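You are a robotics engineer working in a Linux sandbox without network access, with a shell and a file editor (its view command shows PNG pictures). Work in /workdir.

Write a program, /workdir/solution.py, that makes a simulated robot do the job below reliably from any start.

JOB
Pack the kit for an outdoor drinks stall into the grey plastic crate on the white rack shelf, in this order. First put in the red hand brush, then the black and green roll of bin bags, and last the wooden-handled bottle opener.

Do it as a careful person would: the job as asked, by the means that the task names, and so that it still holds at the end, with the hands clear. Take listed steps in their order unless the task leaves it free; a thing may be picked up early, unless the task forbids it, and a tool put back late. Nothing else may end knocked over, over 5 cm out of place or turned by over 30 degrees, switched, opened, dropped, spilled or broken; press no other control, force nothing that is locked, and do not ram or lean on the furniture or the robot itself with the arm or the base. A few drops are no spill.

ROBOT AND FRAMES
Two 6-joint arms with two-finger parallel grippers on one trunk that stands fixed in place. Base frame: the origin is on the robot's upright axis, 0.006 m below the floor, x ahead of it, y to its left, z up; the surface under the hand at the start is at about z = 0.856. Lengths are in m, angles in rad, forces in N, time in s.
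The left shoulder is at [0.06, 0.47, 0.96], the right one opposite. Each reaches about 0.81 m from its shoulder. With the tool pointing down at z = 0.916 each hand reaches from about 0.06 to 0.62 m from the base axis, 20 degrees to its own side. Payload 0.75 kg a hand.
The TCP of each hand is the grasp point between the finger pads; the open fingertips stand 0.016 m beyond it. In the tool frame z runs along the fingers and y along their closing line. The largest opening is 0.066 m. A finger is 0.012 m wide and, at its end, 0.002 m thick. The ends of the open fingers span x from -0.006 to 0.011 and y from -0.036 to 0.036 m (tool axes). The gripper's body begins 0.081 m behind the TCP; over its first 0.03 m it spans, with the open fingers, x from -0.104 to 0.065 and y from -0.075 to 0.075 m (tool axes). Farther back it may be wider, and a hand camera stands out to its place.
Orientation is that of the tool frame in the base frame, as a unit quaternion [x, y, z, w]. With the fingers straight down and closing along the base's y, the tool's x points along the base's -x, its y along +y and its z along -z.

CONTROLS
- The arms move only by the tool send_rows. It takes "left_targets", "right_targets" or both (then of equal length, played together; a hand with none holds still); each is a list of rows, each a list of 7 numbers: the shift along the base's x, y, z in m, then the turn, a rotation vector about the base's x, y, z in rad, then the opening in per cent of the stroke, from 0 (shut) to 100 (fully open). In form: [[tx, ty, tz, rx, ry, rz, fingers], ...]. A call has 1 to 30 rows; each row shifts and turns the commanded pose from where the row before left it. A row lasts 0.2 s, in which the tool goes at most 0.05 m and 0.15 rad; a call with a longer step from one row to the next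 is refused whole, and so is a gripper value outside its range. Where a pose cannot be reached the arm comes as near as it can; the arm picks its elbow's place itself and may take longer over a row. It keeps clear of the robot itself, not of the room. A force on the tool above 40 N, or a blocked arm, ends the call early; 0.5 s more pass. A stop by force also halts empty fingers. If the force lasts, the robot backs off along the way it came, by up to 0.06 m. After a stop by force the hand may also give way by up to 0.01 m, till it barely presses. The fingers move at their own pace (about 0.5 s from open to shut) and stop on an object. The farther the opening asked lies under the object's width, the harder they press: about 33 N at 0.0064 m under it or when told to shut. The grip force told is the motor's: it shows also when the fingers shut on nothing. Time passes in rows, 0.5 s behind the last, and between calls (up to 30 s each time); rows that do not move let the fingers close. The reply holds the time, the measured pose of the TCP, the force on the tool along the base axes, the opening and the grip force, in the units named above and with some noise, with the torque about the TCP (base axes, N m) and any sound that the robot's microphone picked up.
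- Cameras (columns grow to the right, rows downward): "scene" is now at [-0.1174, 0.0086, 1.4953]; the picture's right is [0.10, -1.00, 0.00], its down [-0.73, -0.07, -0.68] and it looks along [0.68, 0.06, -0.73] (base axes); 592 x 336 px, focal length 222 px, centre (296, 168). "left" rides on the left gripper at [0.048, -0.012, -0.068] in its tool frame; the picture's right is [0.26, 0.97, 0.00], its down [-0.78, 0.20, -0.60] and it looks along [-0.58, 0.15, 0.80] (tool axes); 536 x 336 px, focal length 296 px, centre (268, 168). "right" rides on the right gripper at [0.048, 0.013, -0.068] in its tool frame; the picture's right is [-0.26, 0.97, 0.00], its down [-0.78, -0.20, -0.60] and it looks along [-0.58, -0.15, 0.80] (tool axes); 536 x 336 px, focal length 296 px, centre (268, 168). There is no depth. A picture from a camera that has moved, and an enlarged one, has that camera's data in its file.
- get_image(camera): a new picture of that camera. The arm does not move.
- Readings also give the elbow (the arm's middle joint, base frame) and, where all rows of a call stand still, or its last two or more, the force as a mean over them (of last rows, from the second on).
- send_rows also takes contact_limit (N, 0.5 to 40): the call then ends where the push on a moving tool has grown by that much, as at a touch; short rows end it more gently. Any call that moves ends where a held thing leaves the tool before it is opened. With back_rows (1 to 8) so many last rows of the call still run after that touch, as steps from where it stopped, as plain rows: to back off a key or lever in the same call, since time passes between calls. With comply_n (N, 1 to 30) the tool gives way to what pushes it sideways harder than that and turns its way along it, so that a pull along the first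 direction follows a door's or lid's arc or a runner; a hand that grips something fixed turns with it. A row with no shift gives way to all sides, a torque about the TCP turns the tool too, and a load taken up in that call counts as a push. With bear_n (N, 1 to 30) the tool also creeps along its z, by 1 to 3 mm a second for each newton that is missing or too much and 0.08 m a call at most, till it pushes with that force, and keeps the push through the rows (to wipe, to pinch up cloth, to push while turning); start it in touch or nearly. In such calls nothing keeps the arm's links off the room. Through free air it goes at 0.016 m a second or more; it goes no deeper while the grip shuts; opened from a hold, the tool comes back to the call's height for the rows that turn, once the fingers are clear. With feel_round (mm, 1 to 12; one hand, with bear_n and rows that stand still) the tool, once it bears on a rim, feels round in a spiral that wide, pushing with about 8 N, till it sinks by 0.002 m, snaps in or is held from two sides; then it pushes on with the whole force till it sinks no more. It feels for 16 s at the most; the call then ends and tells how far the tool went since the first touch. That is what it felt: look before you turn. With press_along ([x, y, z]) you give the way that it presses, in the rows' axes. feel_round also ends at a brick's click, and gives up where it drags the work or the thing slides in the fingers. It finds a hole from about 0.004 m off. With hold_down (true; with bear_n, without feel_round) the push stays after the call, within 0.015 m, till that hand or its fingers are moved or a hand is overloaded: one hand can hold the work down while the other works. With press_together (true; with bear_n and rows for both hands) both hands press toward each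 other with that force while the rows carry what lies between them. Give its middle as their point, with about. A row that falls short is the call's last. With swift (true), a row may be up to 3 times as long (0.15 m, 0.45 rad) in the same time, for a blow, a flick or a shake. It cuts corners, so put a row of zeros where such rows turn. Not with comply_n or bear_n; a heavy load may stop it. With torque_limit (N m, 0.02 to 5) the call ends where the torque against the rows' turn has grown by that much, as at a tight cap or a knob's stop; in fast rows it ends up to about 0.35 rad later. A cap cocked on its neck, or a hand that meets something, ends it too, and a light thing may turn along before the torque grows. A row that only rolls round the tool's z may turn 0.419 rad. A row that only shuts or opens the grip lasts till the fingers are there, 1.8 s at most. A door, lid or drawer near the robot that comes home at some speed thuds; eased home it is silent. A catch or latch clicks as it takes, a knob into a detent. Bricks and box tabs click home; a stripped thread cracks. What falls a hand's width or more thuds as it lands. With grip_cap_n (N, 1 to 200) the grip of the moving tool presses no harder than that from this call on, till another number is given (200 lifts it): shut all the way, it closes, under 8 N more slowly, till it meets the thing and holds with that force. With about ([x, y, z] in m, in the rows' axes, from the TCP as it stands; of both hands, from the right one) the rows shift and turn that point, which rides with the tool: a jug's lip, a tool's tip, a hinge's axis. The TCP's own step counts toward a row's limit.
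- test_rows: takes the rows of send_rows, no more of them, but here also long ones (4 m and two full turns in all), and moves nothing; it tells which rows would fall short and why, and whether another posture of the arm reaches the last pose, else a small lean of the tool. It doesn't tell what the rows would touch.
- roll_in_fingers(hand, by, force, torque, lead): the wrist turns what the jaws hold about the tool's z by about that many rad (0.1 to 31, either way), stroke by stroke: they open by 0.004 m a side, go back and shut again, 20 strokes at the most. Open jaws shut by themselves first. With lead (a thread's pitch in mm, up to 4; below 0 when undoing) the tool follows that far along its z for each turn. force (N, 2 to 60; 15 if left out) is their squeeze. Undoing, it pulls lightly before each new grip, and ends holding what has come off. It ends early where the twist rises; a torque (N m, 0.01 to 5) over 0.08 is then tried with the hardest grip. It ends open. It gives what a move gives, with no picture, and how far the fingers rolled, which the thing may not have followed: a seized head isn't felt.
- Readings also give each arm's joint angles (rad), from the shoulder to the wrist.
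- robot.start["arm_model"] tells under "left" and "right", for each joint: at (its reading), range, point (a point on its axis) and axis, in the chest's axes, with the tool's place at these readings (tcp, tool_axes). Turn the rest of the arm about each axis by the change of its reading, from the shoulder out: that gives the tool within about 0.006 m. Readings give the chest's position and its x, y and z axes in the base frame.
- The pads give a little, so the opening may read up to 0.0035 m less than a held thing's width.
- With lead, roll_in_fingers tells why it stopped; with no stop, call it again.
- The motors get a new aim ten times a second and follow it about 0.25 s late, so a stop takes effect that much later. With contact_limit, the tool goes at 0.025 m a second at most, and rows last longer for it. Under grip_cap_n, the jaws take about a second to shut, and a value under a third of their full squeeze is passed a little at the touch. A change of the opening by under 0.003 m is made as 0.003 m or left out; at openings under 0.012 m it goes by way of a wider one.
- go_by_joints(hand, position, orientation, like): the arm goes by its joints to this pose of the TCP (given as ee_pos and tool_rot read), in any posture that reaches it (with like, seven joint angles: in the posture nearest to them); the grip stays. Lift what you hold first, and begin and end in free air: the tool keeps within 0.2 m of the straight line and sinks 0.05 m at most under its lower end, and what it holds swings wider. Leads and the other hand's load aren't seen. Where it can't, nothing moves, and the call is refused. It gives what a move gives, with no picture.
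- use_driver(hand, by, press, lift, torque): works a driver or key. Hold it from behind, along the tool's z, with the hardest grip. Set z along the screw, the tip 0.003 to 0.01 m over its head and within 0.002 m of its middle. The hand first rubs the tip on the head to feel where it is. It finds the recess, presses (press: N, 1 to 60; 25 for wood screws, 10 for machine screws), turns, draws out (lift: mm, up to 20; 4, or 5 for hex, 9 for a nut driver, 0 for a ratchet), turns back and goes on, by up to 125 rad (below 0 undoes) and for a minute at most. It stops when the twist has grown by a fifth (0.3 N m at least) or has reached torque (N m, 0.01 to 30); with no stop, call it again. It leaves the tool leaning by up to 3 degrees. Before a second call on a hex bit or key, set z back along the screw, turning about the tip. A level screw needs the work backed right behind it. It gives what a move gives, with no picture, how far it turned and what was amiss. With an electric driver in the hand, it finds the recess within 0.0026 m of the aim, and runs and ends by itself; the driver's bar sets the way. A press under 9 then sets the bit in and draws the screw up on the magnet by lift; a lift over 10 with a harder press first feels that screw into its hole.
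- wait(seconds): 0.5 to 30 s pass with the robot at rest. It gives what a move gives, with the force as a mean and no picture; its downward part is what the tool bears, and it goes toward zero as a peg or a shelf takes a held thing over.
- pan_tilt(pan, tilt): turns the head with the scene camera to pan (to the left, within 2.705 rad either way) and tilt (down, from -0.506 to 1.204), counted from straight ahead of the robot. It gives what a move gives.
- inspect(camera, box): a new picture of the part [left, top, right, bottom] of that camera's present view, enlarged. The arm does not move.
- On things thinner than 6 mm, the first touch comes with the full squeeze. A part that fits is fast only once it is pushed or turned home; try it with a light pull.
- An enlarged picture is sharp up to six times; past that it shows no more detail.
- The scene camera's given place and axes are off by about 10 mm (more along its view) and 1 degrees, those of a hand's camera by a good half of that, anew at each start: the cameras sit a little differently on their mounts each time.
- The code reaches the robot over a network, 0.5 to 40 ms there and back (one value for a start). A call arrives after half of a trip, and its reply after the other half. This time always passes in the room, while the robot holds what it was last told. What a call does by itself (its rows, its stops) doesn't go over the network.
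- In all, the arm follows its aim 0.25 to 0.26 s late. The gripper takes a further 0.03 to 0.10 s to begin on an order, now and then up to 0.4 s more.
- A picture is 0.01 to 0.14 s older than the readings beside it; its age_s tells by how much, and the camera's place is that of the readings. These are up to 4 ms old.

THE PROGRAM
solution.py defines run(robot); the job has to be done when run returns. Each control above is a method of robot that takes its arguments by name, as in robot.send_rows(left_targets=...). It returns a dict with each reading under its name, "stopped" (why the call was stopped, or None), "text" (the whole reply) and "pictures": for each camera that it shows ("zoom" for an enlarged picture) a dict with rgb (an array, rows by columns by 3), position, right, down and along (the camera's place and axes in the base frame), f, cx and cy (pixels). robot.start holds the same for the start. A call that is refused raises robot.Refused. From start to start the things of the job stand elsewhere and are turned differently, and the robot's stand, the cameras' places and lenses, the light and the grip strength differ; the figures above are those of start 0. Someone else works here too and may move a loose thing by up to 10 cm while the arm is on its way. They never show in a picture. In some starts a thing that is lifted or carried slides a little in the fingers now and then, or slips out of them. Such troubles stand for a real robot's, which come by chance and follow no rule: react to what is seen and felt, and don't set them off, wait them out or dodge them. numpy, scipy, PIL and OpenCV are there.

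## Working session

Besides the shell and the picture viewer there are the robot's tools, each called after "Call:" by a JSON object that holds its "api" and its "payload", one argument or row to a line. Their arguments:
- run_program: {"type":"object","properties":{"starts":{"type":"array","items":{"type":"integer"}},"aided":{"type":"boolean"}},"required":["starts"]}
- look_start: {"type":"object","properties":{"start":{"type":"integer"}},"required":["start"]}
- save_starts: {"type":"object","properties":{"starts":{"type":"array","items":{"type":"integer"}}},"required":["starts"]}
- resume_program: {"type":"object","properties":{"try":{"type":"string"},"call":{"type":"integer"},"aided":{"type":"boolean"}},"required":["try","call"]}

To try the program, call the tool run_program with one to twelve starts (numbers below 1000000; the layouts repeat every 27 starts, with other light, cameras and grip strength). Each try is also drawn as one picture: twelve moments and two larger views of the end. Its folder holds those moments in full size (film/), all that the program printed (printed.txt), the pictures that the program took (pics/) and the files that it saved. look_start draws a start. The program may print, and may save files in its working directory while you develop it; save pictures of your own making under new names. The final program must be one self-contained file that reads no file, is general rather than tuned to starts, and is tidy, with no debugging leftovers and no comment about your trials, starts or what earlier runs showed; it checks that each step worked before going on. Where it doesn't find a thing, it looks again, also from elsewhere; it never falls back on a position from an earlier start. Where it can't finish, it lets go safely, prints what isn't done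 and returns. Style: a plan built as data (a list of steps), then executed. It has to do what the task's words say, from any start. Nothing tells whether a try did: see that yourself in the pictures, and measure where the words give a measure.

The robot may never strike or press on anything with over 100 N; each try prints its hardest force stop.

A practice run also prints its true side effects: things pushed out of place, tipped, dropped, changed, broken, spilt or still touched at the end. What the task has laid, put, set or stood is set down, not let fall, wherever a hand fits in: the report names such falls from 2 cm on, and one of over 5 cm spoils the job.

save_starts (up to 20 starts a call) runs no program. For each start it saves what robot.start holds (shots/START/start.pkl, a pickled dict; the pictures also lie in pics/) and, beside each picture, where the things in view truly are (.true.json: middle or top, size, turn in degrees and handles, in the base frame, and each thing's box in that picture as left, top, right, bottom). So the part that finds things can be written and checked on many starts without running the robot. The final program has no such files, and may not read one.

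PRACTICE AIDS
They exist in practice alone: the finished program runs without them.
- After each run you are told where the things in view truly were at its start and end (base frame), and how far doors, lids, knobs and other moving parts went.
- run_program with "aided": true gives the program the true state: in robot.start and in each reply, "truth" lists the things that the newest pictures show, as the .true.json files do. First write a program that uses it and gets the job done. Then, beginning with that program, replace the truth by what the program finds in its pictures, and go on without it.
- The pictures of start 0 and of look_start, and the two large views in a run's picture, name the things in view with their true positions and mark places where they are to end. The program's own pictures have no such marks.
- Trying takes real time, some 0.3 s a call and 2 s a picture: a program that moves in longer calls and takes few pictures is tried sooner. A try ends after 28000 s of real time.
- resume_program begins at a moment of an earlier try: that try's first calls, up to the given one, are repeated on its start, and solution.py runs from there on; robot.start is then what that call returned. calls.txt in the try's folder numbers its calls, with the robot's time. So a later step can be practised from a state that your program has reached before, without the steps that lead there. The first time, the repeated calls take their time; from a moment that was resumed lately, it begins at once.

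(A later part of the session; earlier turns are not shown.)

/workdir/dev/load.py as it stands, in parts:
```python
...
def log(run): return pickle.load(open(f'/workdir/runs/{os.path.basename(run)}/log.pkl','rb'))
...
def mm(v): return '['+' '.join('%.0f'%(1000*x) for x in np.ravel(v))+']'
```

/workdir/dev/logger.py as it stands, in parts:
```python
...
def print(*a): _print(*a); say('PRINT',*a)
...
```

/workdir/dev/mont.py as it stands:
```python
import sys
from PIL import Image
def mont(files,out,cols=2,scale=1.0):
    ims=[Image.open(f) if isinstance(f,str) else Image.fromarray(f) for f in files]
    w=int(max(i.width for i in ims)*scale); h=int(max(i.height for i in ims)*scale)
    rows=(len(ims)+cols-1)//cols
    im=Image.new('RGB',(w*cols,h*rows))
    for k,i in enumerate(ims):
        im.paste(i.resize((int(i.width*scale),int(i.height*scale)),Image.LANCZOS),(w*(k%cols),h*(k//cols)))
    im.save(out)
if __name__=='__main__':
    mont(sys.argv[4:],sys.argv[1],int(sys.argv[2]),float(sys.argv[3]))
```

```bash
cd /workdir; cat parts/60_body.py parts/65_eyes.py
```

```text
# ---------------------------------------------------------------- the robot

class Slipped(Trouble):
    """The held thing left the fingers."""


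class Stopped(Trouble):
    """The arm was stopped by force."""


def led(hand, positions, rotations, lead):
    """Commands that lead the poses by the play which friction leaves in shoulder and elbow.

    lead is how far these two joints are led at the first pose; the last lead is returned too.
    """
    elbow, wrist = posture(hand, positions, rotations)[:2]
    outward = (wrist - SHOULDER[hand]) * [1, 1, 0]
    upper, fore = (np.arctan2(link[:, 2], (link * unit(outward)).sum(1))
                   for link in (elbow - SHOULDER[hand], wrist - elbow))
    leads = [lead]
    for change, reach in zip(np.diff([upper, fore - upper]).T, norm(outward)[1:]):
        leads.append(np.clip(leads[-1] + [8, 3] * change, -0.002, [0.075 * reach, 0.011]))
    for pivot, angle in zip((elbow, SHOULDER[hand]), np.transpose(leads)[::-1]):
        raising = turn(np.cross(unit(outward), Z) * angle[:, None])
        positions, rotations = pivot + (raising @ (positions - pivot)[..., None])[..., 0], raising @ rotations
    return positions, rotations, leads[-1]


def paced(positions, rotations, pace):
    """Poses along a way, one for each row, that start and end gently."""
    shifts, turns = np.diff(positions, axis=0), turn_between(rotations[:-1], rotations[1:])
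    lengths = np.maximum(norm(shifts) / 0.03, norm(turns) / 0.13) + 1e-6
    marks = np.concatenate([[0], np.cumsum(lengths)])
    count = int(marks[-1] / pace) + (3 if marks[-1] > pace else 1)
    speeds = np.minimum(np.minimum(np.arange(1, count + 1), np.arange(count, 0, -1)), 3)
    stops = np.concatenate([[0], np.cumsum(speeds)]) / speeds.sum() * marks[-1]
    index = np.clip(np.searchsorted(marks, stops) - 1, 0, len(lengths) - 1)
    share = ((stops - marks[index]) / lengths[index])[:, None]
    return positions[index] + share * shifts[index], turn(share * turns[index]) @ rotations[index]


class Arm:
    """One arm's controls in terms of poses and openings."""

    def __init__(self, body, hand):
        self.body, self.hand = body, hand
        self.opening = STROKE
        self.lead = np.zeros(2)

    def reading(self, name):
        return np.array(self.body.now[f"{self.hand}_{name}"])

    @property
    def pose(self):
        return self.reading("ee_pos"), Rotation.from_quat(self.reading("tool_rot")).as_matrix()

    def send(self, steps):
        """Play the steps, split where they are too long for a row, and come to rest."""
        fingers = float(np.clip(100 * self.opening / STROKE, 0, 100))
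        rows = []
        for step in [*steps, np.zeros(6), np.zeros(6)]:
            parts = int(max(norm(step[:3]) / 0.049, norm(step[3:]) / 0.149)) + 1
            rows += [[*map(float, step / parts), fingers]] * parts
        for first in range(0, len(rows), 30):
            stopped = self.body.call("send_rows", **{self.hand + "_targets": rows[first:first + 30]})["stopped"]
            if stopped:
                self.lead = np.zeros(2)
                raise (Slipped if "left the tool" in stopped else Stopped)(stopped)

    def feels_friction(self):
        """In an arm that is nearly straight, friction reads as a large force along it."""
        _, wrist, stretch, _, _ = posture(self.hand, *self.pose)
        return stretch > 0.55 and norm(np.cross(self.reading("force"), unit(wrist - SHOULDER[self.hand]))) < 22

    def follow(self, positions, rotations, pace=1.0):
        """Move from the measured pose through the given ones."""
        for tries_left in range(4, -1, -1):
            way = [np.concatenate([[now], coming]) for now, coming in zip(self.pose, (positions, rotations))]
            points, frames, self.lead = led(self.hand, *paced(*way, pace), self.lead)
            try:
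                return self.send(np.column_stack([np.diff(points, axis=0), turn_between(frames[:-1], frames[1:])]))
            except Stopped:
                if not (tries_left and self.feels_friction()):
                    raise
            position, rotation = self.pose
            done = np.argmin(norm(positions - position) + 0.2 * norm(turn_between(rotation, rotations)))
            positions, rotations, pace = positions[done:], rotations[done:], pace * 0.7

    def go(self, position, rotation, pace=1.0):
        positions, rotations = leg(self.pose, (position, rotation))
        self.follow(positions, eased(self.hand, positions, rotations), pace)

    def set_fingers(self, width, stages=1):
        start = self.reading("width")
        for self.opening in np.linspace(start, width, stages + 1)[1:]:
            self.send([])

    def touch(self, position, rotation, above, below):
        """Come down on a pose in small steps till the hand stalls; whether it did."""
        step = 0.004
        self.go(position + above * Z, rotation, 0.4)
        heights, forces = [self.pose[0][2]], [self.reading("force")[2]]
        while heights[-1] > position[2] - below:
            self.go(self.pose[0] - step * Z, self.pose[1])
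            heights.append(self.pose[0][2])
            forces.append(self.reading("force")[2])
            stalled = len(heights) > 3 and heights[-4] - heights[-1] <= step
            if heights[-2] - heights[-1] <= step / 3 and (stalled or forces[-1] - min(forces[-3:]) > 18):
                self.send([np.concatenate([(2 if stalled else 1) * step * Z, np.zeros(3)])])
                return True
        return False


class Body:
    """The robot's arms, head and cameras, and its newest readings."""

    def __init__(self, robot):
        self.robot = robot
        self.now = dict(robot.start)
        self.arms = {hand: Arm(self, hand) for hand in SHOULDER}
        self.mount = {camera: np.zeros(6) for camera in ("scene", *SHOULDER)}
        self.finger_edges = {hand: edge_field(View.of(robot.start["pictures"][hand]).rgb) for hand in SHOULDER}
        self.first_view = View.of(robot.start["pictures"]["scene"])
        self.first_head = robot.start["head pan, tilt"]

    def call(self, control, **arguments):
        try:
            reply = getattr(self.robot, control)(**arguments)
        except self.robot.Refused as refusal:
            raise Trouble(f"{control} was refused: {refusal}") from None
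        self.now.update(reply)
        return reply

    def turn_head(self, pan, tilt):
        if norm(np.subtract(self.now["head pan, tilt"], (pan, tilt))) > 0.01:
            self.call("pan_tilt", pan=float(pan), tilt=float(np.clip(tilt, -0.5, 1.2)))

    def look_at(self, points):
        """An enlarged view of the head camera that takes in the given points."""
        (pan, tilt), (first_pan, first_tilt) = self.now["head pan, tilt"], self.first_head
        turned = about(Z, pan) @ about(Y, tilt - first_tilt) @ about(Z, -first_pan)
        whole = self.first_view
        lever = 0.1 * whole.axes[:, 2]
        whole = replace(whole, axes=turned @ whole.axes, position=whole.position + turned @ lever - lever)
        pixels = whole.mounted(self.mount["scene"]).project(np.asarray(points))
        low = np.clip(pixels.min(0), 0, whole.size - 40)
        high = np.clip(pixels.max(0), low + 40, whole.size)
        reply = self.call("inspect", camera="scene", box=[int(value) for value in (*low, *high)])
        return View.of(reply["pictures"]["zoom"]).mounted(self.mount["scene"])

    def hand_view(self, hand):
        """A view of a hand's camera, placed by where all its pictures so far show the open fingers."""
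        view, arm = View.of(self.call("get_image", camera=hand)["pictures"][hand]), self.arms[hand]
        if arm.reading("width") > STROKE - 0.001:
            self.finger_edges[hand] += edge_field(view.rgb)
            self.mount[hand] = hand_camera_offset(hand, view, self.finger_edges[hand], *arm.pose)
        return view.mounted(self.mount[hand])


# ---------------------------------------------------------------- looking

HEAD_POSES = ((0.0, 0.8), (-0.5, 0.7), (0.5, 0.7))
WORK_AREA = np.array([[0.17, 0.42, 0.9], [0.2, -0.58, 0.85], [0.9, 0.4, 1.05]])
WIDE_AREA = np.array([[0.08, 0.55, 0.9], [0.1, -0.75, 0.85], [1.0, 0.55, 1.05], [1.0, -0.75, 1.05]])
SURE_CONTRAST = 0.55


class Eyes:
    """Keeps the room up to date with what the cameras show."""

    def __init__(self, body):
        self.body = body
        self.room = None

    def overviews(self):
        """Views of the shelf: of the work area first, then wider ones from other head poses."""
        for head, area in [(HEAD_POSES[0], WORK_AREA)] + [(head, WIDE_AREA) for head in HEAD_POSES]:
            self.body.turn_head(*head)
            yield self.body.look_at(area)

    def survey(self):
        """Find the crate, the shelf's edge and the post, and calibrate the head camera on the crate."""
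        for view in self.overviews():
            try:
                crate, mount = self.measure_crate(view)
                edge = find_edge(view.mounted(mount), crate)
                post = find_post(view.mounted(mount), crate[2], edge)
            except Trouble as trouble:
                print(f"Looking again: {trouble}")
                continue
            self.body.mount["scene"] = mount
            self.room = Room(crate, rack_pose(post, crate[2], edge))
            return self.room
        raise Trouble("the crate and its shelf were not found")

    def measure_crate(self, view):
        _, crate = search_crate(view, np.array([0.6, 0.08, 0.85]), 0.24, np.arange(0, np.pi, 0.06))
        sight = crate[:3] + CRATE_HEIGHT / 2 * Z - view.position
        pan, tilt, views = np.arctan2(sight[1], sight[0]), np.arctan2(-sight[2], norm(sight[:2])), []
        for head in ((pan + 0.85, tilt + 0.1), (pan, tilt - 0.34), (pan - 0.85, tilt + 0.1), (0, tilt + 0.36), HEAD_POSES[0]):
            self.body.turn_head(*head)
            views.append(self.body.look_at(crate_hull(crate, 0.018)))
        crate, mount = fit_crate(views, crate)
        if np.mean([crate_support(view.mounted(mount), crate) for view in views]) < 0.5:
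            raise Trouble("the crate is not to be seen clearly")
        return crate, mount

    def crate_moved(self):
        """Look at the crate and follow it if it stands elsewhere now."""
        crate = self.room.crate
        self.body.turn_head(*HEAD_POSES[0])
        view = self.body.look_at(crate_hull(crate, 0.06))
        here = crate_support(view, crate)
        if here > 0.5:
            return False
        _, rough = search_crate(view, crate[:3], 0.12, crate[3] + span(0.42, 0.06))
        rough[:3] = view.on_plane(view.project(rough[:3] + 0.1 * Z), crate[2] + 0.1) - 0.1 * Z
        support, pose = max((settle_crate(view, guess) for guess in (crate, rough)), key=lambda item: item[0])
        if support < max(0.25, here + 0.08) or norm((pose - crate) * [1, 1, 0, 0.2]) < 0.004:
            return False
        self.room.move_crate(pose)
        return True

    def on_shelf(self, point):
        room = self.room
        beside_post = -local(point, room.rack)[1]
        return -0.06 < room.behind_edge(point) < FREE_DEPTH and 0.06 < beside_post < FREE_WIDTH and not room.in_crate(point)

    def candidates(self, clues, kind):
        """What may be the thing on the shelf, the likeliest first."""
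        shelf, last, found = self.room.shelf, self.room.things.get(kind.name), []
        for point, yaw in clues.bars(kind, shelf, np.array([0.5, -0.1]), 0.6, 10):
            thing = self.on_shelf(point) and clues.thing_at(last.kind if last else kind, shelf, point, yaw)
            if thing and clues.marked_share(thing) > 0.02 and clues.contrast(thing) > 0.3:
                strayed = ramp(norm(thing.pose[:2] - last.pose[:2]), 0.12, 0.3) if last else 0
                found.append((clues.contrast(thing) - 0.2 * strayed, thing))
        return [thing for _, thing in sorted(found, key=lambda item: -item[0])]

    def clues(self, view, distance, hand=None):
        fingers = list(finger_shapes(hand, *self.body.arms[hand].pose)) if hand else []
        return Clues(view, distance, [crate_hull(self.room.crate, 0.004)] + fingers)

    def examined(self, guess):
        """The thing as an enlarged picture shows it; None if the guess was something else."""
        kind = guess.kind
        view = self.body.look_at(placed(grid(*[(-0.5, 0.5)] * 2, (0, 0.5)) * (np.array(kind.size) + 0.11), guess.pose))
        clues = self.clues(view, norm(guess.pose[:3] - view.position))
        thing = clues.thing_at(kind, self.room.shelf, guess.middle, guess.pose[3])
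        return thing if clues.contrast(thing) > SURE_CONTRAST and clues.marked_share(thing) > 0.02 else None

    def locate(self, kinds):
        """Find the things on the shelf with the head camera; the first of them, or None if it isn't there."""
        kind, things = kinds[0], self.room.things
        self.crate_moved()
        for view in self.overviews():
            clues, found = self.clues(view, 0.85), {}
            for sought in kinds:
                for guess in self.candidates(clues, sought)[:3]:
                    last = things.get(sought.name)
                    unmoved = sought is not kind and last and norm(guess.pose[:2] - last.pose[:2]) < 0.015
                    thing = last if unmoved else self.examined(guess)
                    if thing:
                        found[sought.name] = thing
                        break
            things.update(found)
            if kind.name in found:
                return found[kind.name]
        return None

    def glimpse(self, hand, kind):
        """Look for a thing with a hand's camera, on the shelf and in the crate."""
        view = self.body.hand_view(hand)
        clues = self.clues(view, 0.4, hand)
        found = [thing for thing in self.candidates(clues, kind) if clues.contrast(thing) > SURE_CONTRAST
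                 and view.shows(view.project(thing.pose[:3]), 30)]
        thing = found[0] if found else self.sighted_in_crate(clues, kind)
        if thing:
            self.room.things[kind.name] = thing
        return thing

    def sighted_in_crate(self, clues, kind):
        """The thing roughly as it lies in the crate; None if too little of its colour shows there."""
        view, room, kind = clues.view, self.room, packed_kind(kind)
        floor = room.shelf + CRATE_FLOOR
        points = view.on_plane(np.argwhere(clues.maps[kind.looks.mark] > 0.7)[:, ::-1], floor + 0.6 * kind.size[2])
        points = points[(np.abs(local(points, room.crate)[:, :2]) < CRATE_INNER).all(1)]
        if np.sum(((points - view.position) @ view.axes[:, 2] / view.f) ** 2) < kind.looks.least_mark:
            return None
        direction = np.linalg.eigh(np.cov(points[:, :2].T))[1][:, -1]
        return Thing(kind, np.array([*points[:, :2].mean(0), floor, np.arctan2(direction[1], direction[0])]))

    def confirm(self, hand, kind):
        """Whether the hand that has let go of a thing sees it lie in the crate."""
        return self.sighted_in_crate(Clues(self.body.hand_view(hand), 0.2), kind) is not None

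    def close_up(self, hand, thing):
        """A thing as it lies against the hand's fingers; None if it isn't there or lies otherwise."""
        view = self.body.hand_view(hand)
        clues = self.clues(view, norm(thing.middle - view.position), hand)
        across, head = about(Z, thing.pose[3]) @ Y, self.body.first_view.position
        guesses = [replace(in_line(kind, head, thing.middle + shift * across, *thing.pose[2:]), scale=thing.scale)
                   for kind in WAYS_OF_LYING[thing.kind.name] for shift in span(0.024, 0.012)]
        seen = max((clues.fitted(guess, (0.015, 0.02, 0.003, 0.08, 0)) for guess in guesses),
                   key=lambda fit: clues.score(fit) + 3 * (fit.kind is thing.kind))
        seen.pose[2] = thing.pose[2]
        if clues.contrast(seen) < 0.4:
            return None
        if seen.kind is not thing.kind:
            self.room.things[thing.kind.name] = seen
        return seen if seen.kind is thing.kind and norm((seen.pose - thing.pose) * [1, 1, 0, 0.1]) < 0.04 else None

    def side_error(self, hand, thing):
        """How far a thing just under the fingers lies to the side of its pose; None if it is gone."""
        view = self.body.hand_view(hand)
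        clues = self.clues(view, norm(thing.middle - view.position), hand)
        seen, across = clues.fitted(thing, (0.004, 0.01, 0.003, 0.05, 0)), about(Z, thing.pose[3]) @ Y
        error = (seen.middle - thing.middle) @ across
        there = clues.contrast(seen) > 0.3 and abs(error) < 0.02 and norm(seen.middle - thing.middle) < 0.035
        return error * across if there else None
```

```bash
cd /workdir; cat parts/70_job.py; cat dev/logger.py; cat dev/b.sh dev/brief.py dev/ed.py dev/show.py
```

```text
# ---------------------------------------------------------------- the job

ORDER = (BRUSH, ROLL, OPENER)
ATTEMPTS = 14
MAX_SLIDES = 4


class Job:
    """The steps of the job; each one checks its result and raises Trouble if it failed."""

    def __init__(self, robot):
        self.body = Body(robot)
        self.arms = self.body.arms
        self.eyes = Eyes(self.body)
        self.room = self.planner = None
        self.held = None
        self.missed = []
        self.relays = 0
        self.slid, self.stations = np.zeros(3), []

    def clear_view(self):
        for hand, arm in self.arms.items():
            arm.go(PARK[hand], DOWN)

    def survey(self):
        self.room = self.eyes.survey()
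        self.planner = Planner(self.room)

    def way(self, arm, end, spheres, ignore=None):
        poses = route(self.room, arm.hand, arm.pose, end, spheres, ignore)[1]
        if poses is None:
            raise Trouble(f"the {arm.hand} hand has no way to its goal")
        return poses

    def travel(self, arm, end):
        arm.follow(*self.way(arm, end, hand_spheres(arm.opening)))

    def park(self):
        for hand, arm in self.arms.items():
            for tries_left in (2, 1, 0):
                try:
                    if norm(arm.pose[0] - PARK[hand]) > 0.04:
                        self.travel(arm, (PARK[hand], DOWN))
                except Trouble:
                    if not tries_left:
                        raise
                    position, rotation = arm.pose
                    arm.go(position - 0.03 * rotation[:, 2], rotation, 0.3)

    def look_out(self, kind, place):
        hand = min(SHOULDER, key=lambda side: norm(SHOULDER[side] - place))
        self.arms[hand].opening = STROKE
        self.travel(self.arms[hand], lookout_pose(self.room, hand, place))
        thing = self.eyes.glimpse(hand, kind)
        self.park()
        return thing

    def sightings(self, kinds):
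        """What the cameras show of the first thing, from the likeliest view on; None where they miss it."""
        room, last = self.room, self.room.things.get(kinds[0].name)
        if last and room.in_crate(last.pose):
            yield self.look_out(kinds[0], last.pose[:3])
        yield self.eyes.locate(kinds)
        places = [room.crate[:3] + shift for shift in (0.1 * Y, -0.15 * Y, -0.35 * Y, 0.1 * Y - 0.25 * X)]
        for place in ([last.pose[:3]] if last else []) + places:
            yield self.look_out(kinds[0], place)

    def find(self, kinds):
        thing = next(filter(None, self.sightings(kinds)), None)
        if thing is None:
            raise Trouble(f"the {kinds[0].name} is nowhere to be seen")
        return thing

    def slide_crate(self, shift):
        """Take the crate by its rim and slide it over the shelf."""
        cost, hand, position, rotation = rim_grip(self.room, shift)
        if not np.isfinite(cost):
            raise Trouble("the crate's rim is out of reach")
        arm, up = self.arms[hand], lift_direction(rotation)
        arm.opening = RIM_OPENING
        self.travel(arm, (position + 0.06 * up, rotation))
        if self.eyes.crate_moved():
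            return
        for height in (0.03, 0.0):
            arm.go(position + height * up, rotation, 0.4)
        arm.set_fingers(0.02)
        before = self.room.crate
        try:
            for _ in range(2):
                arm.go(position + shift, rotation, 0.15)
        finally:
            self.release(arm, RIM_OPENING)
            self.park()
            self.eyes.crate_moved()
            self.slid += (self.room.crate - before)[:3]

    def aim(self, arm, thing, pick):
        """Bring the open fingers over a thing, and correct the pick by what the hand's camera sees.

        The head camera alone is believed once it has twice seen the thing stay where the hand's camera missed it.
        """
        believed = sum(norm(pose[:2] - thing.pose[:2]) < 0.01 for pose in self.missed) >= 2
        arm.opening = STROKE
        self.travel(arm, look_pose(self.room, arm.hand, thing, pick))
        seen = self.eyes.close_up(arm.hand, thing) or believed and thing
        if seen:
            twist = about(Z, seen.pose[3] - thing.pose[3])
            pick = replace(pick, position=seen.pose[:3] + twist @ (pick.position - thing.pose[:3]),
                           rotation=twist @ pick.rotation)
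            arm.go(*raised(pick), 0.4)
            error = self.eyes.side_error(arm.hand, seen)
            if error is not None:
                return replace(pick, position=pick.position + error)
            if believed:
                return pick
        self.missed.append(thing.pose)
        raise Trouble(f"the {thing.kind.name} does not lie as it was seen")

    def check_grip(self, arm, kind):
        if not 0.55 * kind.grip_width < arm.reading("width") < kind.grip_width + 0.012:
            raise Slipped(f"the {kind.name} is not in the fingers")

    def take(self, arm, thing, pick):
        kind, pick = thing.kind, self.aim(arm, thing, pick)
        arm.opening = opening(kind, True)
        arm.go(*raised(pick, HOVER - 0.005), 0.4)
        if (pick.position + TIP * pick.rotation[:, 2])[2] - abs(pick.rotation[2, 1]) * arm.opening / 2 < pick.pose[2] + 0.007:
            if not arm.touch(pick.position, pick.rotation, 0.016, 0.025):
                raise Trouble(f"the fingers found no shelf beside the {kind.name}")
        else:
            for height in (0.02, 0.0):
                arm.go(*raised(pick, height), 0.4)
        arm.set_fingers(0)
        self.check_grip(arm, kind)
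        self.held = (arm, kind, pick)
        arm.go(*raised(pick), 0.25)
        self.check_grip(arm, kind)

    def put(self, arm, kind, drop):
        """Carry the held thing to a drop, set it down by touch and let go of it."""
        into_crate = self.room.in_crate(drop.pose)
        positions, rotations = self.way(arm, raised(drop), loaded_spheres(kind, drop.grip), kind.name)
        top = np.flatnonzero(positions[:, 2] > positions[:, 2].max() - 1e-4)[-1]
        arm.follow(positions[:top + 1], rotations[:top + 1], 0.7)
        if into_crate and self.eyes.crate_moved():
            drops = self.planner.drops(arm.hand, kind, [drop.grip])
            drops = drops[drops.cost < 25]
            if not len(drops):
                raise Trouble("the crate was moved out of reach")
            return self.put(arm, kind, drops[drops.cost.argmin()])
        onward = min(top + 2, len(positions) - 1)
        arm.follow(positions[onward:], rotations[onward:], 0.5)
        self.check_grip(arm, kind)
        if not arm.touch(drop.position, drop.rotation, 0.022, 0.035):
            raise Trouble(f"nothing bears the {kind.name} where it was to be set down")
        laying = into_crate and kind.laid
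        self.held = None
        self.room.things[kind.name] = Thing(packed_kind(kind, drop.lean) if laying else kind, drop.pose)
        self.release(arm, opening(kind, False), 3)

    @staticmethod
    def release(arm, width, stages=1):
        arm.set_fingers(width, stages)
        position, rotation = arm.pose
        arm.go(position + 0.06 * lift_direction(rotation), rotation, 0.3)

    def free_hands(self):
        """Put back what is still held, open the fingers and park the arms."""
        if self.held:
            arm, kind, pick = self.held
            try:
                self.check_grip(arm, kind)
                self.put(arm, kind, pick)
            except Slipped:
                self.room.things[kind.name] = Thing(kind, np.array([*arm.pose[0][:2], *pick.pose[2:]]))
            except Trouble:
                arm.touch(*arm.pose, 0.0, arm.pose[0][2] - self.room.shelf)
            finally:
                self.held = None
        for arm in self.arms.values():
            if arm.opening == 0:
                self.release(arm, min(STROKE, arm.reading("width") + 0.02))
        self.park()

    def advance(self, thing, kinds):
        """Make the next move towards packing a thing; whether it is seen in the crate after it."""
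        moves = self.planner.moves(kinds, 15 * self.relays)
        shift = helpful_shift(self.room, kinds, least_cost(moves), 15 * self.relays) if len(self.stations) < MAX_SLIDES else None
        if shift is not None:
            self.stations.append(self.slid.copy())
            self.slide_crate(shift)
            return False
        hand, pick, drop = self.planner.best_move(thing.kind.name, moves)
        self.take(self.arms[hand], thing, pick)
        self.put(self.arms[hand], thing.kind, drop)
        if self.room.in_crate(self.room.things[thing.kind.name].pose):
            return self.eyes.confirm(hand, thing.kind)
        self.relays += 1
        return False

    def pack(self, kind):
        kinds, self.relays = ORDER[ORDER.index(kind):], 0
        for _ in range(ATTEMPTS):
            thing = self.find(kinds)
            try:
                packed = self.room.in_crate(thing.pose) or self.advance(thing, kinds)
            except Trouble as trouble:
                print(f"Looking again: {trouble}")
                packed = False
            self.free_hands()
            if packed:
                return
        raise Trouble(f"the {kind.name} is still outside the crate")

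    def return_crate(self):
        """Slide the crate back the way it came."""
        while self.stations:
            for _ in range(3):
                if norm(self.stations[-1] - self.slid) > 0.02:
                    self.slide_crate(self.stations[-1] - self.slid)
            self.stations.pop()
        if norm(self.slid) > 0.035:
            raise Trouble("the crate is not back in its place")


PLAN = [("move the arms out of the view", Job.clear_view),
        ("find the crate", Job.survey),
        *[(f"put the {kind.name} into the crate", Job.pack, kind) for kind in ORDER],
        ("leave the crate in its place", Job.return_crate),
        ("clear the hands", Job.free_hands)]


def run(robot):
    job = Job(robot)
    for number, (_, action, *arguments) in enumerate(PLAN):
        try:
            action(job, *arguments)
        except Trouble as trouble:
            print(f"Stopped: {trouble}. Not done: " + "; ".join(step[0] for step in PLAN[number:-1]))
            try:
                if job.room:
                    job.free_hands()
                    job.return_crate()
            except Trouble as further:
                print(f"Could not tidy up: {further}")
            return
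    print("The brush, the bin bags and the opener are in the crate.")

import pickle, traceback, time, zlib
np.set_printoptions(precision=3,suppress=True,linewidth=200)
LOG=[]; TR={}; OUT=[None]; TAG=['']; JOB=[None]; _print=print
def say(*a): _print(*a,file=OUT[0],flush=True)
def print(*a): _print(*a); say('PRINT',*a)
def tp(n):
    t=TR[n]; return np.array([*t['centre'][:2],TR['order crate']['foot_top_z'][0],np.radians(t['yaw'])])
def mm(v): return '['+' '.join('%.0f'%(1000*x) for x in np.ravel(v))+']'
def hook(cls,name,before=None,after=None):
    old=getattr(cls,name); static=isinstance(cls.__dict__[name],staticmethod)
    def new(*a,**k):
        if before: before(*a,**k)
        r=old(*a,**k)
        if after: after(r,*a,**k)
        return r
    setattr(cls,name,staticmethod(new) if static else new)
def _called(r,B,c,**k):
    for t in r.get('truth',[]): TR[t['name']]=t
    if r['pictures']: LOG.append(dict(tag=TAG[0],pics=r['pictures'],truth=dict(TR),seen=[t['name'] for t in r.get('truth',[])],now={k:v for k,v in B.now.items() if k not in('pictures','truth','arm_model')},mount=dict(B.mount),
        room=JOB[0].room and dict(crate=JOB[0].room.crate,rack=JOB[0].room.rack,things={n:(t.kind.size,t.kind.grip_points,t.pose) for n,t in JOB[0].room.things.items()})))
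    if r['stopped']: say('  STOPPED t=%.0f'%r['t'],r['stopped'][:70],[(mm(a.pose[0]),'%.3f'%posture(h,*a.pose)[2],a.reading('force')) for h,a in B.arms.items() if h in r['stopped']])
    for l in r['text'].split('\n'):
        if any(w in l for w in('short','sound','heard','thud')): say('  TEXT',l[:150])
hook(Body,'call',after=_called)
hook(Job,'__init__',before=lambda j,r:JOB.__setitem__(0,j))
def _name(a):
    for x in a:
        x=x[0] if isinstance(x,tuple) else x; n=getattr(getattr(x,'kind',x),'name','')
        if n: return n
    return ''
def terr(t):
    n=t.kind.name
    if n not in TR: return mm(t.pose)
    p=tp(n); return '%s%.0f'%(mm(local(t.pose[:3],p)[:2]),np.degrees(wrap(t.pose[3]-p[3],np.pi if t.kind.rolls else 2*np.pi)))+(' k%d/%d'%(WAYS_OF_LYING[n].index(t.kind),TR[n]['tilt']) if n==BRUSH.name else '')
def _seen(r,n,a):
    TAG.pop(0)
    if n=='survey': say('SURVEY',mm((r.crate-tp('order crate'))[:3]) if TR else mm(r.crate),mm(r.rack))
    elif n=='crate_moved': r and say('  CRATE',mm((JOB[0].room.crate-tp('order crate'))[:2]) if TR else mm(JOB[0].room.crate))
    elif n=='confirm':
        k=a[1]; d=JOB[0].room.things[k.name]
        if not r: say('  UNCONFIRMED')
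        if TR: t=TR[k.name]; say('  rest',mm(local(np.array(t['centre']),d.pose)),'%.0f'%np.degrees(wrap(np.radians(t['yaw'])-d.pose[3],np.pi)),'tilt',t['tilt'],'crate',mm(tp('order crate')-C0[0]))
    else: say('  eye',n[0].upper()+('NONE' if r is None else '%.0f'%(1000*norm(r)) if n=='side_error' else terr(r)))
    if n=='locate' and TR: C0[0]=tp('order crate')
C0=[None]
for _n in ('survey','locate','close_up','confirm','crate_moved','side_error','glimpse'):
    hook(Eyes,_n,lambda e,*a,_n=_n:TAG.insert(0,_n+' '+_name(a)),lambda r,e,*a,_n=_n:_seen(r,_n,a))
hook(Eyes,'examined',lambda e,g:TAG.insert(0,'examined '+g.kind.name),lambda r,e,g:(TAG.pop(0),r or say('  REJ',g.kind.name[:4],terr(g))))
def _move(r,pl,th,*a):
    h,p,d=r; k=pl.room.things[th].kind
    say('t=%.0f'%JOB[0].body.now['t'],k.name,h,'crate' if pl.room.in_crate(d.pose) else 'relay','cost %.0f/%.0f'%(p.cost,d.cost),'pitch %.0f'%np.degrees(np.arcsin(grips_for(k)[1][p.grip][0,2])),'lean %.2f %.2f'%(abs(np.arcsin(grips_for(k)[1][p.grip][2,1])),d.lean),'exp',mm((Z*k.size[2]/2-grips_for(k)[0][p.grip])@grips_for(k)[1][p.grip]),'from',mm(p.pose),'to',mm(d.pose))
hook(Planner,'best_move',after=_move)
TOUCH=[None]
def _t0(a,p,R,*x): TOUCH[0]=(p,Z,[])
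def _t1(r,a,*x): say('  touch',' '.join(TOUCH[0][2]),'str %.3f'%posture(a.hand,*a.pose)[2],'err',mm(a.pose[0]-x[0])); TOUCH[0]=None
hook(Arm,'touch',_t0,_t1)
hook(Arm,'send',after=lambda r,a,s:TOUCH[0] and TOUCH[0][2].append('%.0f(%.0f)'%((a.pose[0]-TOUCH[0][0])@TOUCH[0][1]*1000,a.reading('force')[2])))
hook(Job,'slide_crate',lambda j,s:say('SLIDE',mm(s),'%.1f'%rim_grip(j.room,s)[0],rim_grip(j.room,s)[1],mm(j.room.crate)),lambda r,j,s:say('  slid',mm(j.slid),mm(j.room.crate)))
def rel(tag,a,k):
    if not TR: return say('  ',tag,'w',mm(a.reading('width')))
    TAG[0]='rel'; p,R=a.pose; a.body.look_at(p+grid((-.25,.25),(-.25,.25),(-.05,.15))); LOG.pop(); t=TR[k.name]
    say('  ',tag,'rel',mm((np.array(t['centre'])-p)@R),'tilt',t['tilt'],'foot',mm(t['foot_top_z'][0]-tp('order crate')[2]),'w',mm(a.reading('width')))
CUR=[None]
hook(Job,'take',lambda j,a,t,p:CUR.__setitem__(0,t.kind),lambda r,j,a,t,p:rel('lifted',a,t.kind))
hook(Job,'release',lambda a,*x:a.opening==0 and rel('down',a,CUR[0]))
_run=run
def run(robot):
    OUT[0]=open('out.txt','w')
    for t in robot.start.get('truth',[]): TR[t['name']]=t
    pickle.dump({h:np.asarray(p['rgb'],np.uint8) for h,p in robot.start['pictures'].items()},open('start.pkl','wb'))
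    try: _run(robot)
    except Exception: say(traceback.format_exc()[-900:])
    for e in LOG:
        for p in e['pics'].values(): p['rgb']=np.asarray(p['rgb'],np.uint8)
    pickle.dump(LOG,open('log.pkl','wb'))
python3 dev/brief.py "$@" | sed -e 's/{PRINT Looking again: neither hand[^}]*}/NH/g' -e 's/{PRINT Looking again: stopped[^}]*}//g' -e 's/PRINT Looking again: //g' -e 's/stopped in row [0-9]* //g' -e 's/the held thing left the tool; the comm[a-z]*/SLIP/g' -e 's/{STOPPED t=[0-9]* ([a-z]* hand): the force[^}]*}/FS/g' -e 's/{the [a-z ]* does not lie as it was seen}/!/g' -e 's/, array([^)]*)//g' -e 's/ k0\/0//g' | cut -c1-600
import sys,re
for f in sys.argv[1:]:
    print('==',f.split('/')[1],end=' ')
    for l in open(f+'/out.txt'):
        l=l.rstrip(); w=l.split()
        if not w: continue
        if l.startswith('t='): print('\n',re.sub(r' exp.*','',l).replace('roll of bin bags','roll').replace('hand brush','brush').replace('bottle opener','opener').replace('cost ','c').replace('pitch ','p').replace('lean ','l'),end=' |')
        elif w[0]=='touch': i=w.index('str'); print(' T'+w[i-2],end='')
        elif w[0]=='eye': print(' '+' '.join(w[1:]),end='')
        elif w[0] in('lifted','down'): print(' '+w[0][0]+(':t%s,f%s'%(w[6],w[8][1:-1]) if len(w)>8 else '')+',w'+w[-1][1:-1],end='')
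        elif w[0]=='rest': print(' '+' '.join(w[:7])+(' '+' '.join(w[7:]) if max(abs(int(x.strip('[]'))) for x in w[8:10])>3 else ''),end='')
        elif 'are in the crate' in l: print('\n OK',end='')
        else: print(' {'+l.strip()[:200]+'}',end='')
    print()
def sub(f,*pairs):
    s=open(f).read()
    for a,b in zip(pairs[::2],pairs[1::2]):
        assert s.count(a)==1,(f,a,s.count(a)); s=s.replace(a,b)
    open(f,'w').write(s)
def between(f,a,b,new):
    s=open(f).read(); i=s.index(a); j=s.index(b,i) if b else len(s); open(f,'w').write(s[:i]+new+s[j:])
from load import *
L=log(sys.argv[1]); I=[i for i,e in enumerate(L) if any(t in e['tag'] for t in sys.argv[2].split(','))]
I=eval('I['+sys.argv[3]+']') if len(sys.argv)>3 else I; print([(i,L[i]['tag'][:12]) for i in I])
mont([raw(L[i]).rgb for i in I],sys.argv[4] if len(sys.argv)>4 else '/tmp/a.png',4,.65)
```

```bash
cd /workdir; sh dev/b.sh runs/015_start12[13-9]; cat runs/015_start121/out.txt | cut -c1-260; ls runs/015_start121 runs/015_start121/film; cat dev/load.py
```

```text
== 015_start121  {SURVEY [-2 -1 1] [498 465 843 95]} L[2 -5]-0
 t=18 brush left crate c0/21 p0 l0.00 -0.65 | C[-5 -0]-2 S4 l:t1,f40,w36 T-9(13) d:t40,f-17,w36 rest [1 -10 17] 6 tilt 90 L[8 -1]-0
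 t=95 roll right relay c0/17 p30 l0.00 0.00 | C[-3 21]-4 S14 l:t19,f-11,w50 FS T84(37) d:t74,f-6,w49 FS  {CRATE [-1 1]} L[2 0]2
 t=150 roll left crate c3/8 p-10 l0.45 0.15 | C[-1 -3]1 S5 T-1(30) l:t3,f36,w48 T-1(12) d:t9,f9,w48 rest [4 2 25] 2 tilt 2 L[1 1]0
 t=223 opener left crate c0/2 p-20 l0.00 0.00 | C[10 0]-2 S0 T-0(19) l:t1,f39,w21 T-1(14) d:t0,f12,w21 rest [-7 -1 6] 3 tilt 0
 OK
== 015_start123  {SURVEY [-1 -1 -1] [556 401 844 -35]} L[2 -4]-1
 t=20 brush right crate c3/28 p-20 l0.45 -0.75 | C[-5 -7]1 S2 l:t2,f27,w38 T12(10) d:t48,f0,w38 rest [3 6 19] -0 tilt 90 L[2 4]-2
 t=86 roll right crate c1/18 p-20 l0.15 0.45 | C[-1 -7]0 S0 {STOPPED t=102 (right hand): SLIP [('[222 390 1153]', '0.431'), ('[460 -298 916]', '0.472')]}  d:t2,f-1,w0 L[5 4]-2
 t=111 roll right crate c0/18 p-20 l0.15 0.45 | C[-6 1]-2 S1 l:t5,f38,w49 T-2(10) d:t17,f7,w48 rest [-5 12 27] -1 tilt 2 L[2 -0]-0
 t=170 opener right crate c4/12 p20 l0.15 0.00 | CNONE ! L[2 -0]-0
 t=183 opener right crate c3/12 p20 l0.15 0.00 | CNONE ! L[1 -1]-0
 t=196 opener right crate c3/12 p20 l0.15 0.00 | CNONE S1 T0(26) l:t8,f39,w19 T-0(16) d:t6,f11,w19 rest [-1 -4 8] -0 tilt 0
 OK
== 015_start124  {SURVEY [-1 1 1] [492 422 843 60]} L[2 2]1
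 t=20 brush left crate c1/32 p30 l0.15 0.65 | CNONE ! L[2 3]1
 t=48 brush left crate c1/32 p30 l0.15 0.65 | CNONE ! L[2 3]1
 t=64 brush left crate c1/32 p30 l0.15 0.65 | CNONE S3 l:t5,f38,w38 T-0(15) d:t43,f-17,w38 rest [4 5 17] -2 tilt 90 L[-2 4]-1
 t=130 roll right relay c0/25 p20 l0.00 0.00 | C[7 4]1 S1 l:t4,f40,w49 T-9(19) d:t2,f-1,w46 {TEXT right hand out of reach, approached as far as the arm can: row 1 (row 1: the arm can't take that pose from this posture; short by 0.0 m and 0.052 rad)} L[-2 3]0
 t=187 roll left crate c2/14 p40 l0.00 0.00 | C[-8 2]-3 S4 l:t4,f39,w50 T8(8) d:t3,f11,w50 rest [5 -2 25] -1 tilt 2 L[0 0]-0
 t=243 opener right relay c0/13 p-20 l0.00 0.00 | C[-6 -7]1 S4 T2(26) l:t2,f38,w19 T-2(20) d:t1,f-1,w19 L[5 1]2
 t=298 opener left crate c0/5 p-20 l0.00 0.15 | C[-3 5]2 S0 T2(18) l:t1,f39,w19 T2(15) d:t9,f10,w19 rest [4 -1 6] -2 tilt 0
 OK
== 015_start125  {the crate is not to be seen clearly} {the crate is not to be seen clearly} {the crate is not to be seen clearly} {the crate is not to be seen clearly} {PRINT Stopped: the crate and its shelf were not found. Not done: find the crate; put the hand brush into the crate; put the roll of bin bags into the crate; put the bottle opener into the crate; leave}
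== 015_start126  {SURVEY [12 1 11] [502 394 855 20]} L[-4 -8]0
 t=20 brush left crate c1/31 p-20 l0.15 -0.75 | C[13 1]-2 S0 l:t0,f40,w37 T10(9) d:t44,f-3,w37 rest [-13 5 7] -4 tilt 90 L[3 10]-1
 t=88 roll right crate c0/15 p-30 l0.00 -0.15 | C[28 -4]-1 S3 l:t5,f42,w50 T-3(13) d:t4,f10,w50 rest [-32 -2 15] -1 tilt 2 L[9 11]1
 t=147 opener right relay c0/14 p0 l0.00 0.00 | C[7 -1]1 S0 T-12(24) {the bottle opener is not in the fingers} d:t0,f0,w0 L[9 12]1
 t=185 opener right relay c0/14 p0 l0.00 0.00 | C[7 -2]0 S1 T-12(29) l:t2,f51,w19 T-12(19) d:t1,f-1,w19 L[13 -5]1
 t=253 opener left crate c1/8 p-20 l0.00 0.15 | C[19 0]1 S0 T-14(14) l:t1,f54,w19 T-10(18) d:t10,f10,w19 rest [-26 -2 -5] 1 tilt 0
 OK
== 015_start127  {SURVEY [-1 2 -0] [602 451 856 50]} L[-4 -4]-0
 t=18 brush left crate c0/61 p-10 l0.15 -0.75 | C[7 -14]1 S0 l:t1,f41,w36 T9(13) d:t36,f-27,w36 rest [-5 3 18] 0 tilt 90 L[3 6]2
 t=106 roll right relay c3/56 p20 l0.45 0.00 | CNONE ! L[3 8]2 NH L[3 8]2 NH L[3 8]2 NH L[3 8]2 NH L[3 8]2 NH L[3 8]2 NH L[3 8]2 NH L[2 7]2 NH L[3 8]2 NH L[3 8]2 NH L[3 7]2 NH L[4 8]3 NH L[3 8]2 NH {PRINT Stopped: the roll of bin bags is still outside the crate. Not done: put the roll of bin bags into the crate; put the bottle opener into the crate; leave the crate in its place}
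== 015_start128  {SURVEY [-3 -2 1] [520 379 848 -25]} L[4 5]1
 t=20 brush left crate c1/44 p-20 l0.15 0.75 | C[3 -0]2 S1 l:t1,f41,w36 T-7(12) d:t46,f-10,w36 rest [4 8 17] 1 tilt 90 L[-1 8]-0
 t=98 roll right relay c0/28 p10 l0.00 0.00 | C[-2 4]0 S3 l:t1,f39,w49 T-12(30) d:t14,f-4,w45 L[4 3]-1
 t=156 roll left crate c1/21 p-30 l0.00 -0.30 | C[6 -11]-0 S5 l:t4,f39,w49 T-1(11) d:t21,f6,w49 rest [-4 0 25] -1 tilt 2 L[0 2]0
 t=212 opener right relay c0/11 p-10 l0.00 0.00 | C[-4 5]0 S2 T-0(34) FS  d:t0,f0,w34 L[2 1]-1
 t=242 opener right relay c0/11 p-10 l0.00 0.00 | C[-4 4]-0 S1 T-0(32) l:t1,f43,w19 T-0(21) d:t1,f-1,w19 L[2 3]2
 t=298 opener left crate c0/4 p-20 l0.00 0.00 | C[6 -9]2 S3 T-2(16) l:t1,f46,w19 T-2(15) d:t0,f12,w19 rest [-3 5 5] -3 tilt 0
 OK
== 015_start129  {SURVEY [-2 3 1] [571 369 849 -70]} L[-0 -5]-0
 t=20 brush left crate c1/16 p0 l0.30 -0.85 | C[-3 -2]-4 S5 l:t3,f40,w36 T2(10) d:t46,f-9,w36 rest [-0 5 17] 3 tilt 90 L[6 2]-1
 t=91 roll right crate c0/12 p30 l0.00 0.00 | C[-13 6]-1 SNONE ! L[4 3]-1
 t=108 roll right crate c0/12 p30 l0.00 0.00 | C[-16 7]-0 S6 l:t2,f40,w49 T-6(11) d:t4,f10,w49 rest [-4 1 25] -1 tilt 2 L[3 2]0
 t=171 opener left crate c1/4 p-20 l0.15 0.15 | C[3 -0]-3 S2 T-2(17) l:t7,f46,w20 T-1(9) d:t1,f11,w20 rest [-3 -0 5] 3 tilt 0
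 OK
SURVEY [-2 -1 1] [498 465 843 95]
  eye L[2 -5]-0 k0/0
t=18 hand brush left crate cost 0/21 pitch 0 lean 0.00 -0.65 exp [30 0 16] from [279 188 843 5164] to [641 126 855 1508]
  eye C[-5 -0]-2 k0/0
  eye S4
   lifted rel [24 -4 16] tilt 1 foot [40] w [36]
  touch 20(-4) 16(6) 15(3) 15(6) 12(8) 9(7) 7(9) 5(10) 2(9) -1(10) -5(9) -8(10) -8(12) -9(13) -9(7) str 0.550 err [3 -5 -9]
   down rel [27 -0 16] tilt 40 foot [-17] w [36]
  rest [1 -10 17] 6 tilt 90 crate [-3 2 0 0]
  eye L[8 -1]-0
t=95 roll of bin bags right relay cost 0/17 pitch 30 lean 0.00 0.00 exp [1 0 2] from [559 -247 843 6124] to [320 150 843 1178]
  eye C[-3 21]-4
  eye S14
   lifted rel [69 11 -13] tilt 19 foot [-11] w [50]
  STOPPED t=134 stopped in row 6 (right hand): the force on the tool passed its limit  [('[319 156 956]', '0.582', array([4.1, 7.8, 0.8]))]
  touch 84(24) 84(28) 84(30) 84(37) 84(25) str 0.580 err [0 7 84]
   down rel [14 10 16] tilt 74 foot [-6] w [49]
  STOPPED t=143 stopped in row 1 (right hand): the force on the tool passed its limit  [('[320 157 956]', '0.581', array([2.3, 6. , 1.4]))]
PRINT Looking again: stopped in row 1 (right hand): the force on the tool passed its limit at 40 N (the readings are from after the stop); the commanded pose is now the measured one
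  CRATE [-1 1]
  eye L[2 0]2
t=150 roll of bin bags left crate cost 3/8 pitch -10 lean 0.45 0.15 exp [0 -1 2] from [330 237 843 1371] to [515 277 855 3874]
  eye C[-1 -3]1
  eye S5
  touch 16(2) 13(8) 9(7) 5(7) 0(8) -1(16) -1(30) -1(15) str 0.278 err [1 -1 -1]
   lifted rel [-1 -1 2] tilt 3 foot [36] w [48]
  touch 21(-3) 18(1) 12(3) 7(-3) 5(0) 3(5) 2(12) -0(11) -1(12) -1(1) str 0.545 err [-1 -0 -1]
   down rel [3 -1 1] tilt 9 foot [9] w [48]
  rest [4 2 25] 2 tilt 2 crate [0 0 0 0]
  eye L[1 1]0
t=223 bottle opener left crate cost 0/2 pitch -20 lean 0.00 0.00 exp [18 -0 4] from [299 -73 843 1295] to [509 131 855 1256]
  eye C[10 0]-2
  eye S0
  touch 16(5) 11(5) 9(5) 5(6) 1(6) -0(13) -0(17) -0(19) -0(9) str 0.555 err [1 -1 -0]
   lifted rel [10 -1 7] tilt 1 foot [39] w [21]
  touch 23(5) 19(6) 14(5) 12(6) 7(5) 3(5) 0(6) -0(8) -1(14) -0(3) str 0.556 err [0 -1 -0]
   down rel [12 0 7] tilt 0 foot [12] w [21]
  rest [-7 -1 6] 3 tilt 0 crate [0 0 0 0]
PRINT The brush, the bin bags and the opener are in the crate.
runs/015_start121:
calls.txt
film
film.png
log.pkl
out.txt
pics
printed.txt
solution.py
start.pkl

runs/015_start121/film:
00_0s.png
01_18s.png
02_44s.png
03_65s.png
04_81s.png
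05_106s.png
06_120s.png
07_142s.png
08_177s.png
09_214s.png
10_245s.png
11_284s.png
import glob,pickle,json,sys,time,os
sys.path.insert(0,'/workdir/dev')
for f in sorted(glob.glob('/workdir/parts/[0-6]*.py')): exec(compile(open(f).read(),f,'exec'))
from mont import mont
np.set_printoptions(precision=3,suppress=True,linewidth=200)
NAMES={'brush':'hand brush','roll':'roll of bin bags','opener':'bottle opener','crate':'order crate'}
def true_thing(s,n):
    for k in range(s%27,40,27):
        for t in json.load(open(f'/workdir/shots/{k}/pics/000_scene.true.json'))['things']:
            if t['name']==NAMES.get(n,n): return t
def true_pose(s,n):
    t=true_thing(s,n); return np.array([*t['centre'][:2],true_thing(s,'crate')['foot_top_z'][0],np.radians(t['yaw'])])
def perr(p,t,per=np.pi): return np.round(np.r_[(p[:3]-t[:3])*1000,np.degrees(wrap(p[3]-t[3],per))],1)
def start(s): return pickle.load(open(f'/workdir/shots/{s}/start.pkl','rb'))
def dots(im,px,col,r=0):
    for u in px.reshape(-1,2):
        if abs(u).max()<5000: cv2.circle(im,(int(round(u[0])),int(round(u[1]))),r,col,-1)
    return im
def log(run): return pickle.load(open(f'/workdir/runs/{os.path.basename(run)}/log.pkl','rb'))
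def tpose(e,n):
    t=e['truth'][NAMES.get(n,n)]; return np.array([*t['centre'][:2],e['truth']['order crate']['foot_top_z'][0],np.radians(t['yaw'])])
def raw(e): return View.of(list(e['pics'].values())[0])
def mm(v): return '['+' '.join('%.0f'%(1000*x) for x in np.ravel(v))+']'
```

```bash
cd /workdir; cat dev/t22.py; cat dev/t25.py; cat dev/t21.py; cd dev; export OMP_NUM_THREADS=1 OPENBLAS_NUM_THREADS=1; python3 - <<'E'
from load import *
L=log('015_start121')
for i,e in enumerate(L):
    t=e['truth']['roll of bin bags']
    print(i,e['tag'][:25],'%.0f'%e['now']['t'],mm(t['centre']),t['yaw'],t['tilt'],mm(e['truth']['order crate']['centre']), 'roll' in ' '.join(e['seen']))
E
python3 show.py 015_start121 "close_up roll,side_error roll" :
```

```text
from t21 import *
ims=[]
for r in sys.argv[2:]:
    for E,e,tag,n,h in replay(r):
        if sys.argv[1] in n and tag in('close_up',):
            t0=E.room.things[n]; t=E.close_up(h,t0) or t0; v=E.body.hand_view(h); C=E.clues(v,norm(t0.middle-v.position),h)
            ims+=[drawn(C,t0,(255,0,255),drawn(C,t)),drawn(C,t,im=np.repeat((C.maps[t.kind.looks.colour]*255).astype(np.uint8)[...,None],3,2))]
mont(ims[:24],'/tmp/a.png',6,.5)
from t21 import *
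ims=[]
for r in sys.argv[2:]:
    for E,e,tag,n,h in replay(r):
        if sys.argv[1] not in n: continue
        if tag=='close_up': seen=E.close_up(h,E.room.things[n])
        if tag=='side_error' and seen:
            v=E.body.hand_view(h); C=E.clues(v,norm(seen.middle-v.position),h); t=C.fitted(seen,(0.004, 0.01, 0.003, 0.05, 0))
            print(r[-3:],mm(local(t.pose[:3],seen.pose)),'%.0f %.2f'%(np.degrees(t.pose[3]-seen.pose[3]),C.contrast(t)),end='; ')
            ims+=[drawn(C,seen,(255,0,255),drawn(C,t)),drawn(C,t,im=np.repeat((C.maps[t.kind.looks.colour]*255).astype(np.uint8)[...,None],3,2))]
mont(ims[:36],'/tmp/a.png',6,.5)
from t18 import *
def replay(r):
    L=log(r); B=FB(L); E=Eyes(B)
    for i,e in enumerate(L):
        if not e['room']: continue
        B.at(e); B.mount=dict(e['mount']); B.finger_support=dict.fromkeys(SHOULDER,9); m=e['room']; E.room=Room(m['crate'],m['rack'] if 'rack' in m else rack_pose(m['pillars'][0][0],m['crate'][2],m['edge'])); B.first_view=raw(L[0])
        for n,(sz,gp,p) in m['things'].items():
            k=min(WAYS_OF_LYING[n],key=lambda k:norm(np.subtract(k.grip_points[0],gp[0]))); E.room.things[n]=Thing(k,p.copy(),e['truth'][n]['size'][0]/.14 if n==OPENER.name and n in e['truth'] else 1)
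        tag,_,n=e['tag'].partition(' '); yield E,e,tag,n,list(e['pics'])[0]
def drawn(C,t,col=(0,255,255),im=None): return outline(C.view.rgb.copy() if im is None else im,C.mask(t,t.kind.looks.body),col)
if __name__=='__main__':
  ims=[]
  for r in sys.argv[2:]:
    for E,e,tag,n,h in replay(r):
        if sys.argv[1] not in n: continue
        if tag=='close_up':
            t0=E.room.things[n]; t=E.close_up(h,t0) or t0; v=E.body.hand_view(h); C=E.clues(v,norm(t0.middle-v.position),h)
        elif tag=='examined' and e['truth']:
            t0=Thing(K[n],tpose(e,n)); t=E.examined(t0) or t0; v=E.body.look_at(0); C=E.clues(v,norm(t0.middle-v.position))
        else: continue
        ims+=[drawn(C,t0,(255,0,255),drawn(C,t)),drawn(C,t,im=np.repeat((C.maps[t.kind.looks.colour]*255).astype(np.uint8)[...,None],3,2))]
  mont(ims[:24],'/tmp/a.png',6,.44)
0 survey  5 [567 -249 868] 171.0 2 [562 122 927] True
1 survey  12 [567 -249 868] 171.0 2 [562 122 927] True
2 survey  14 [567 -249 868] 171.0 2 [562 122 927] True
3 survey  16 [567 -249 868] 171.0 2 [562 122 927] True
4 survey  17 [567 -249 868] 171.0 2 [562 122 927] True
5 survey  18 [567 -249 868] 171.0 2 [562 122 927] True
6 crate_moved  18 [567 -249 868] 171.0 2 [562 122 927] True
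7 locate hand brush 18 [567 -249 868] 171.0 2 [562 122 927] True
8 examined hand brush 18 [567 -249 868] 171.0 2 [562 122 927] True
9 examined roll of bin bags 18 [567 -249 868] 171.0 2 [562 122 927] True
10 examined bottle opener 18 [567 -249 868] 171.0 2 [562 122 927] True
11 close_up hand brush 38 [567 -249 868] 171.0 2 [562 122 927] True
12 side_error hand brush 42 [567 -249 868] 171.0 2 [562 122 927] True
13 crate_moved  61 [567 -249 868] 171.0 2 [562 122 927] True
14 confirm hand brush 89 [567 -249 868] 171.0 2 [559 124 927] True
15 crate_moved  95 [567 -249 868] 171.0 2 [559 124 927] True
16 locate roll of bin bags 95 [567 -249 868] 171.0 2 [559 124 927] True
17 examined roll of bin bags 95 [567 -249 868] 171.0 2 [559 124 927] True
18 close_up roll of bin bags 106 [567 -249 868] 171.0 2 [559 124 927] True
19 side_error roll of bin ba 111 [506 -226 868] 167.0 2 [559 124 927] True
20 crate_moved  150 [330 239 868] -103.0 2 [542 194 927] True
21 locate roll of bin bags 150 [330 239 868] -103.0 2 [542 194 927] True
22 examined roll of bin bags 150 [330 239 868] -103.0 2 [542 194 927] True
23 close_up roll of bin bags 167 [330 239 868] -103.0 2 [542 194 927] True
24 side_error roll of bin ba 171 [330 239 868] -103.0 2 [542 194 927] True
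25 crate_moved  196 [538 255 1078] 38.0 30 [542 194 927] True
26 confirm roll of bin bags 218 [513 273 880] 44.0 2 [542 194 927] True
27 crate_moved  223 [513 273 880] 44.0 2 [542 194 927] True
28 locate bottle opener 223 [513 273 880] 44.0 2 [542 194 927] True
29 examined bottle opener 223 [513 273 880] 44.0 2 [542 194 927] True
30 close_up bottle opener 232 [513 273 880] 44.0 2 [542 194 927] True
31 side_error bottle opener 234 [513 273 880] 44.0 2 [542 194 927] True
32 crate_moved  256 [513 273 880] 44.0 2 [542 194 927] True
33 confirm bottle opener 278 [513 273 880] 44.0 2 [542 194 927] True
[(18, 'close_up rol'), (19, 'side_error r'), (23, 'close_up rol'), (24, 'side_error r')]
```

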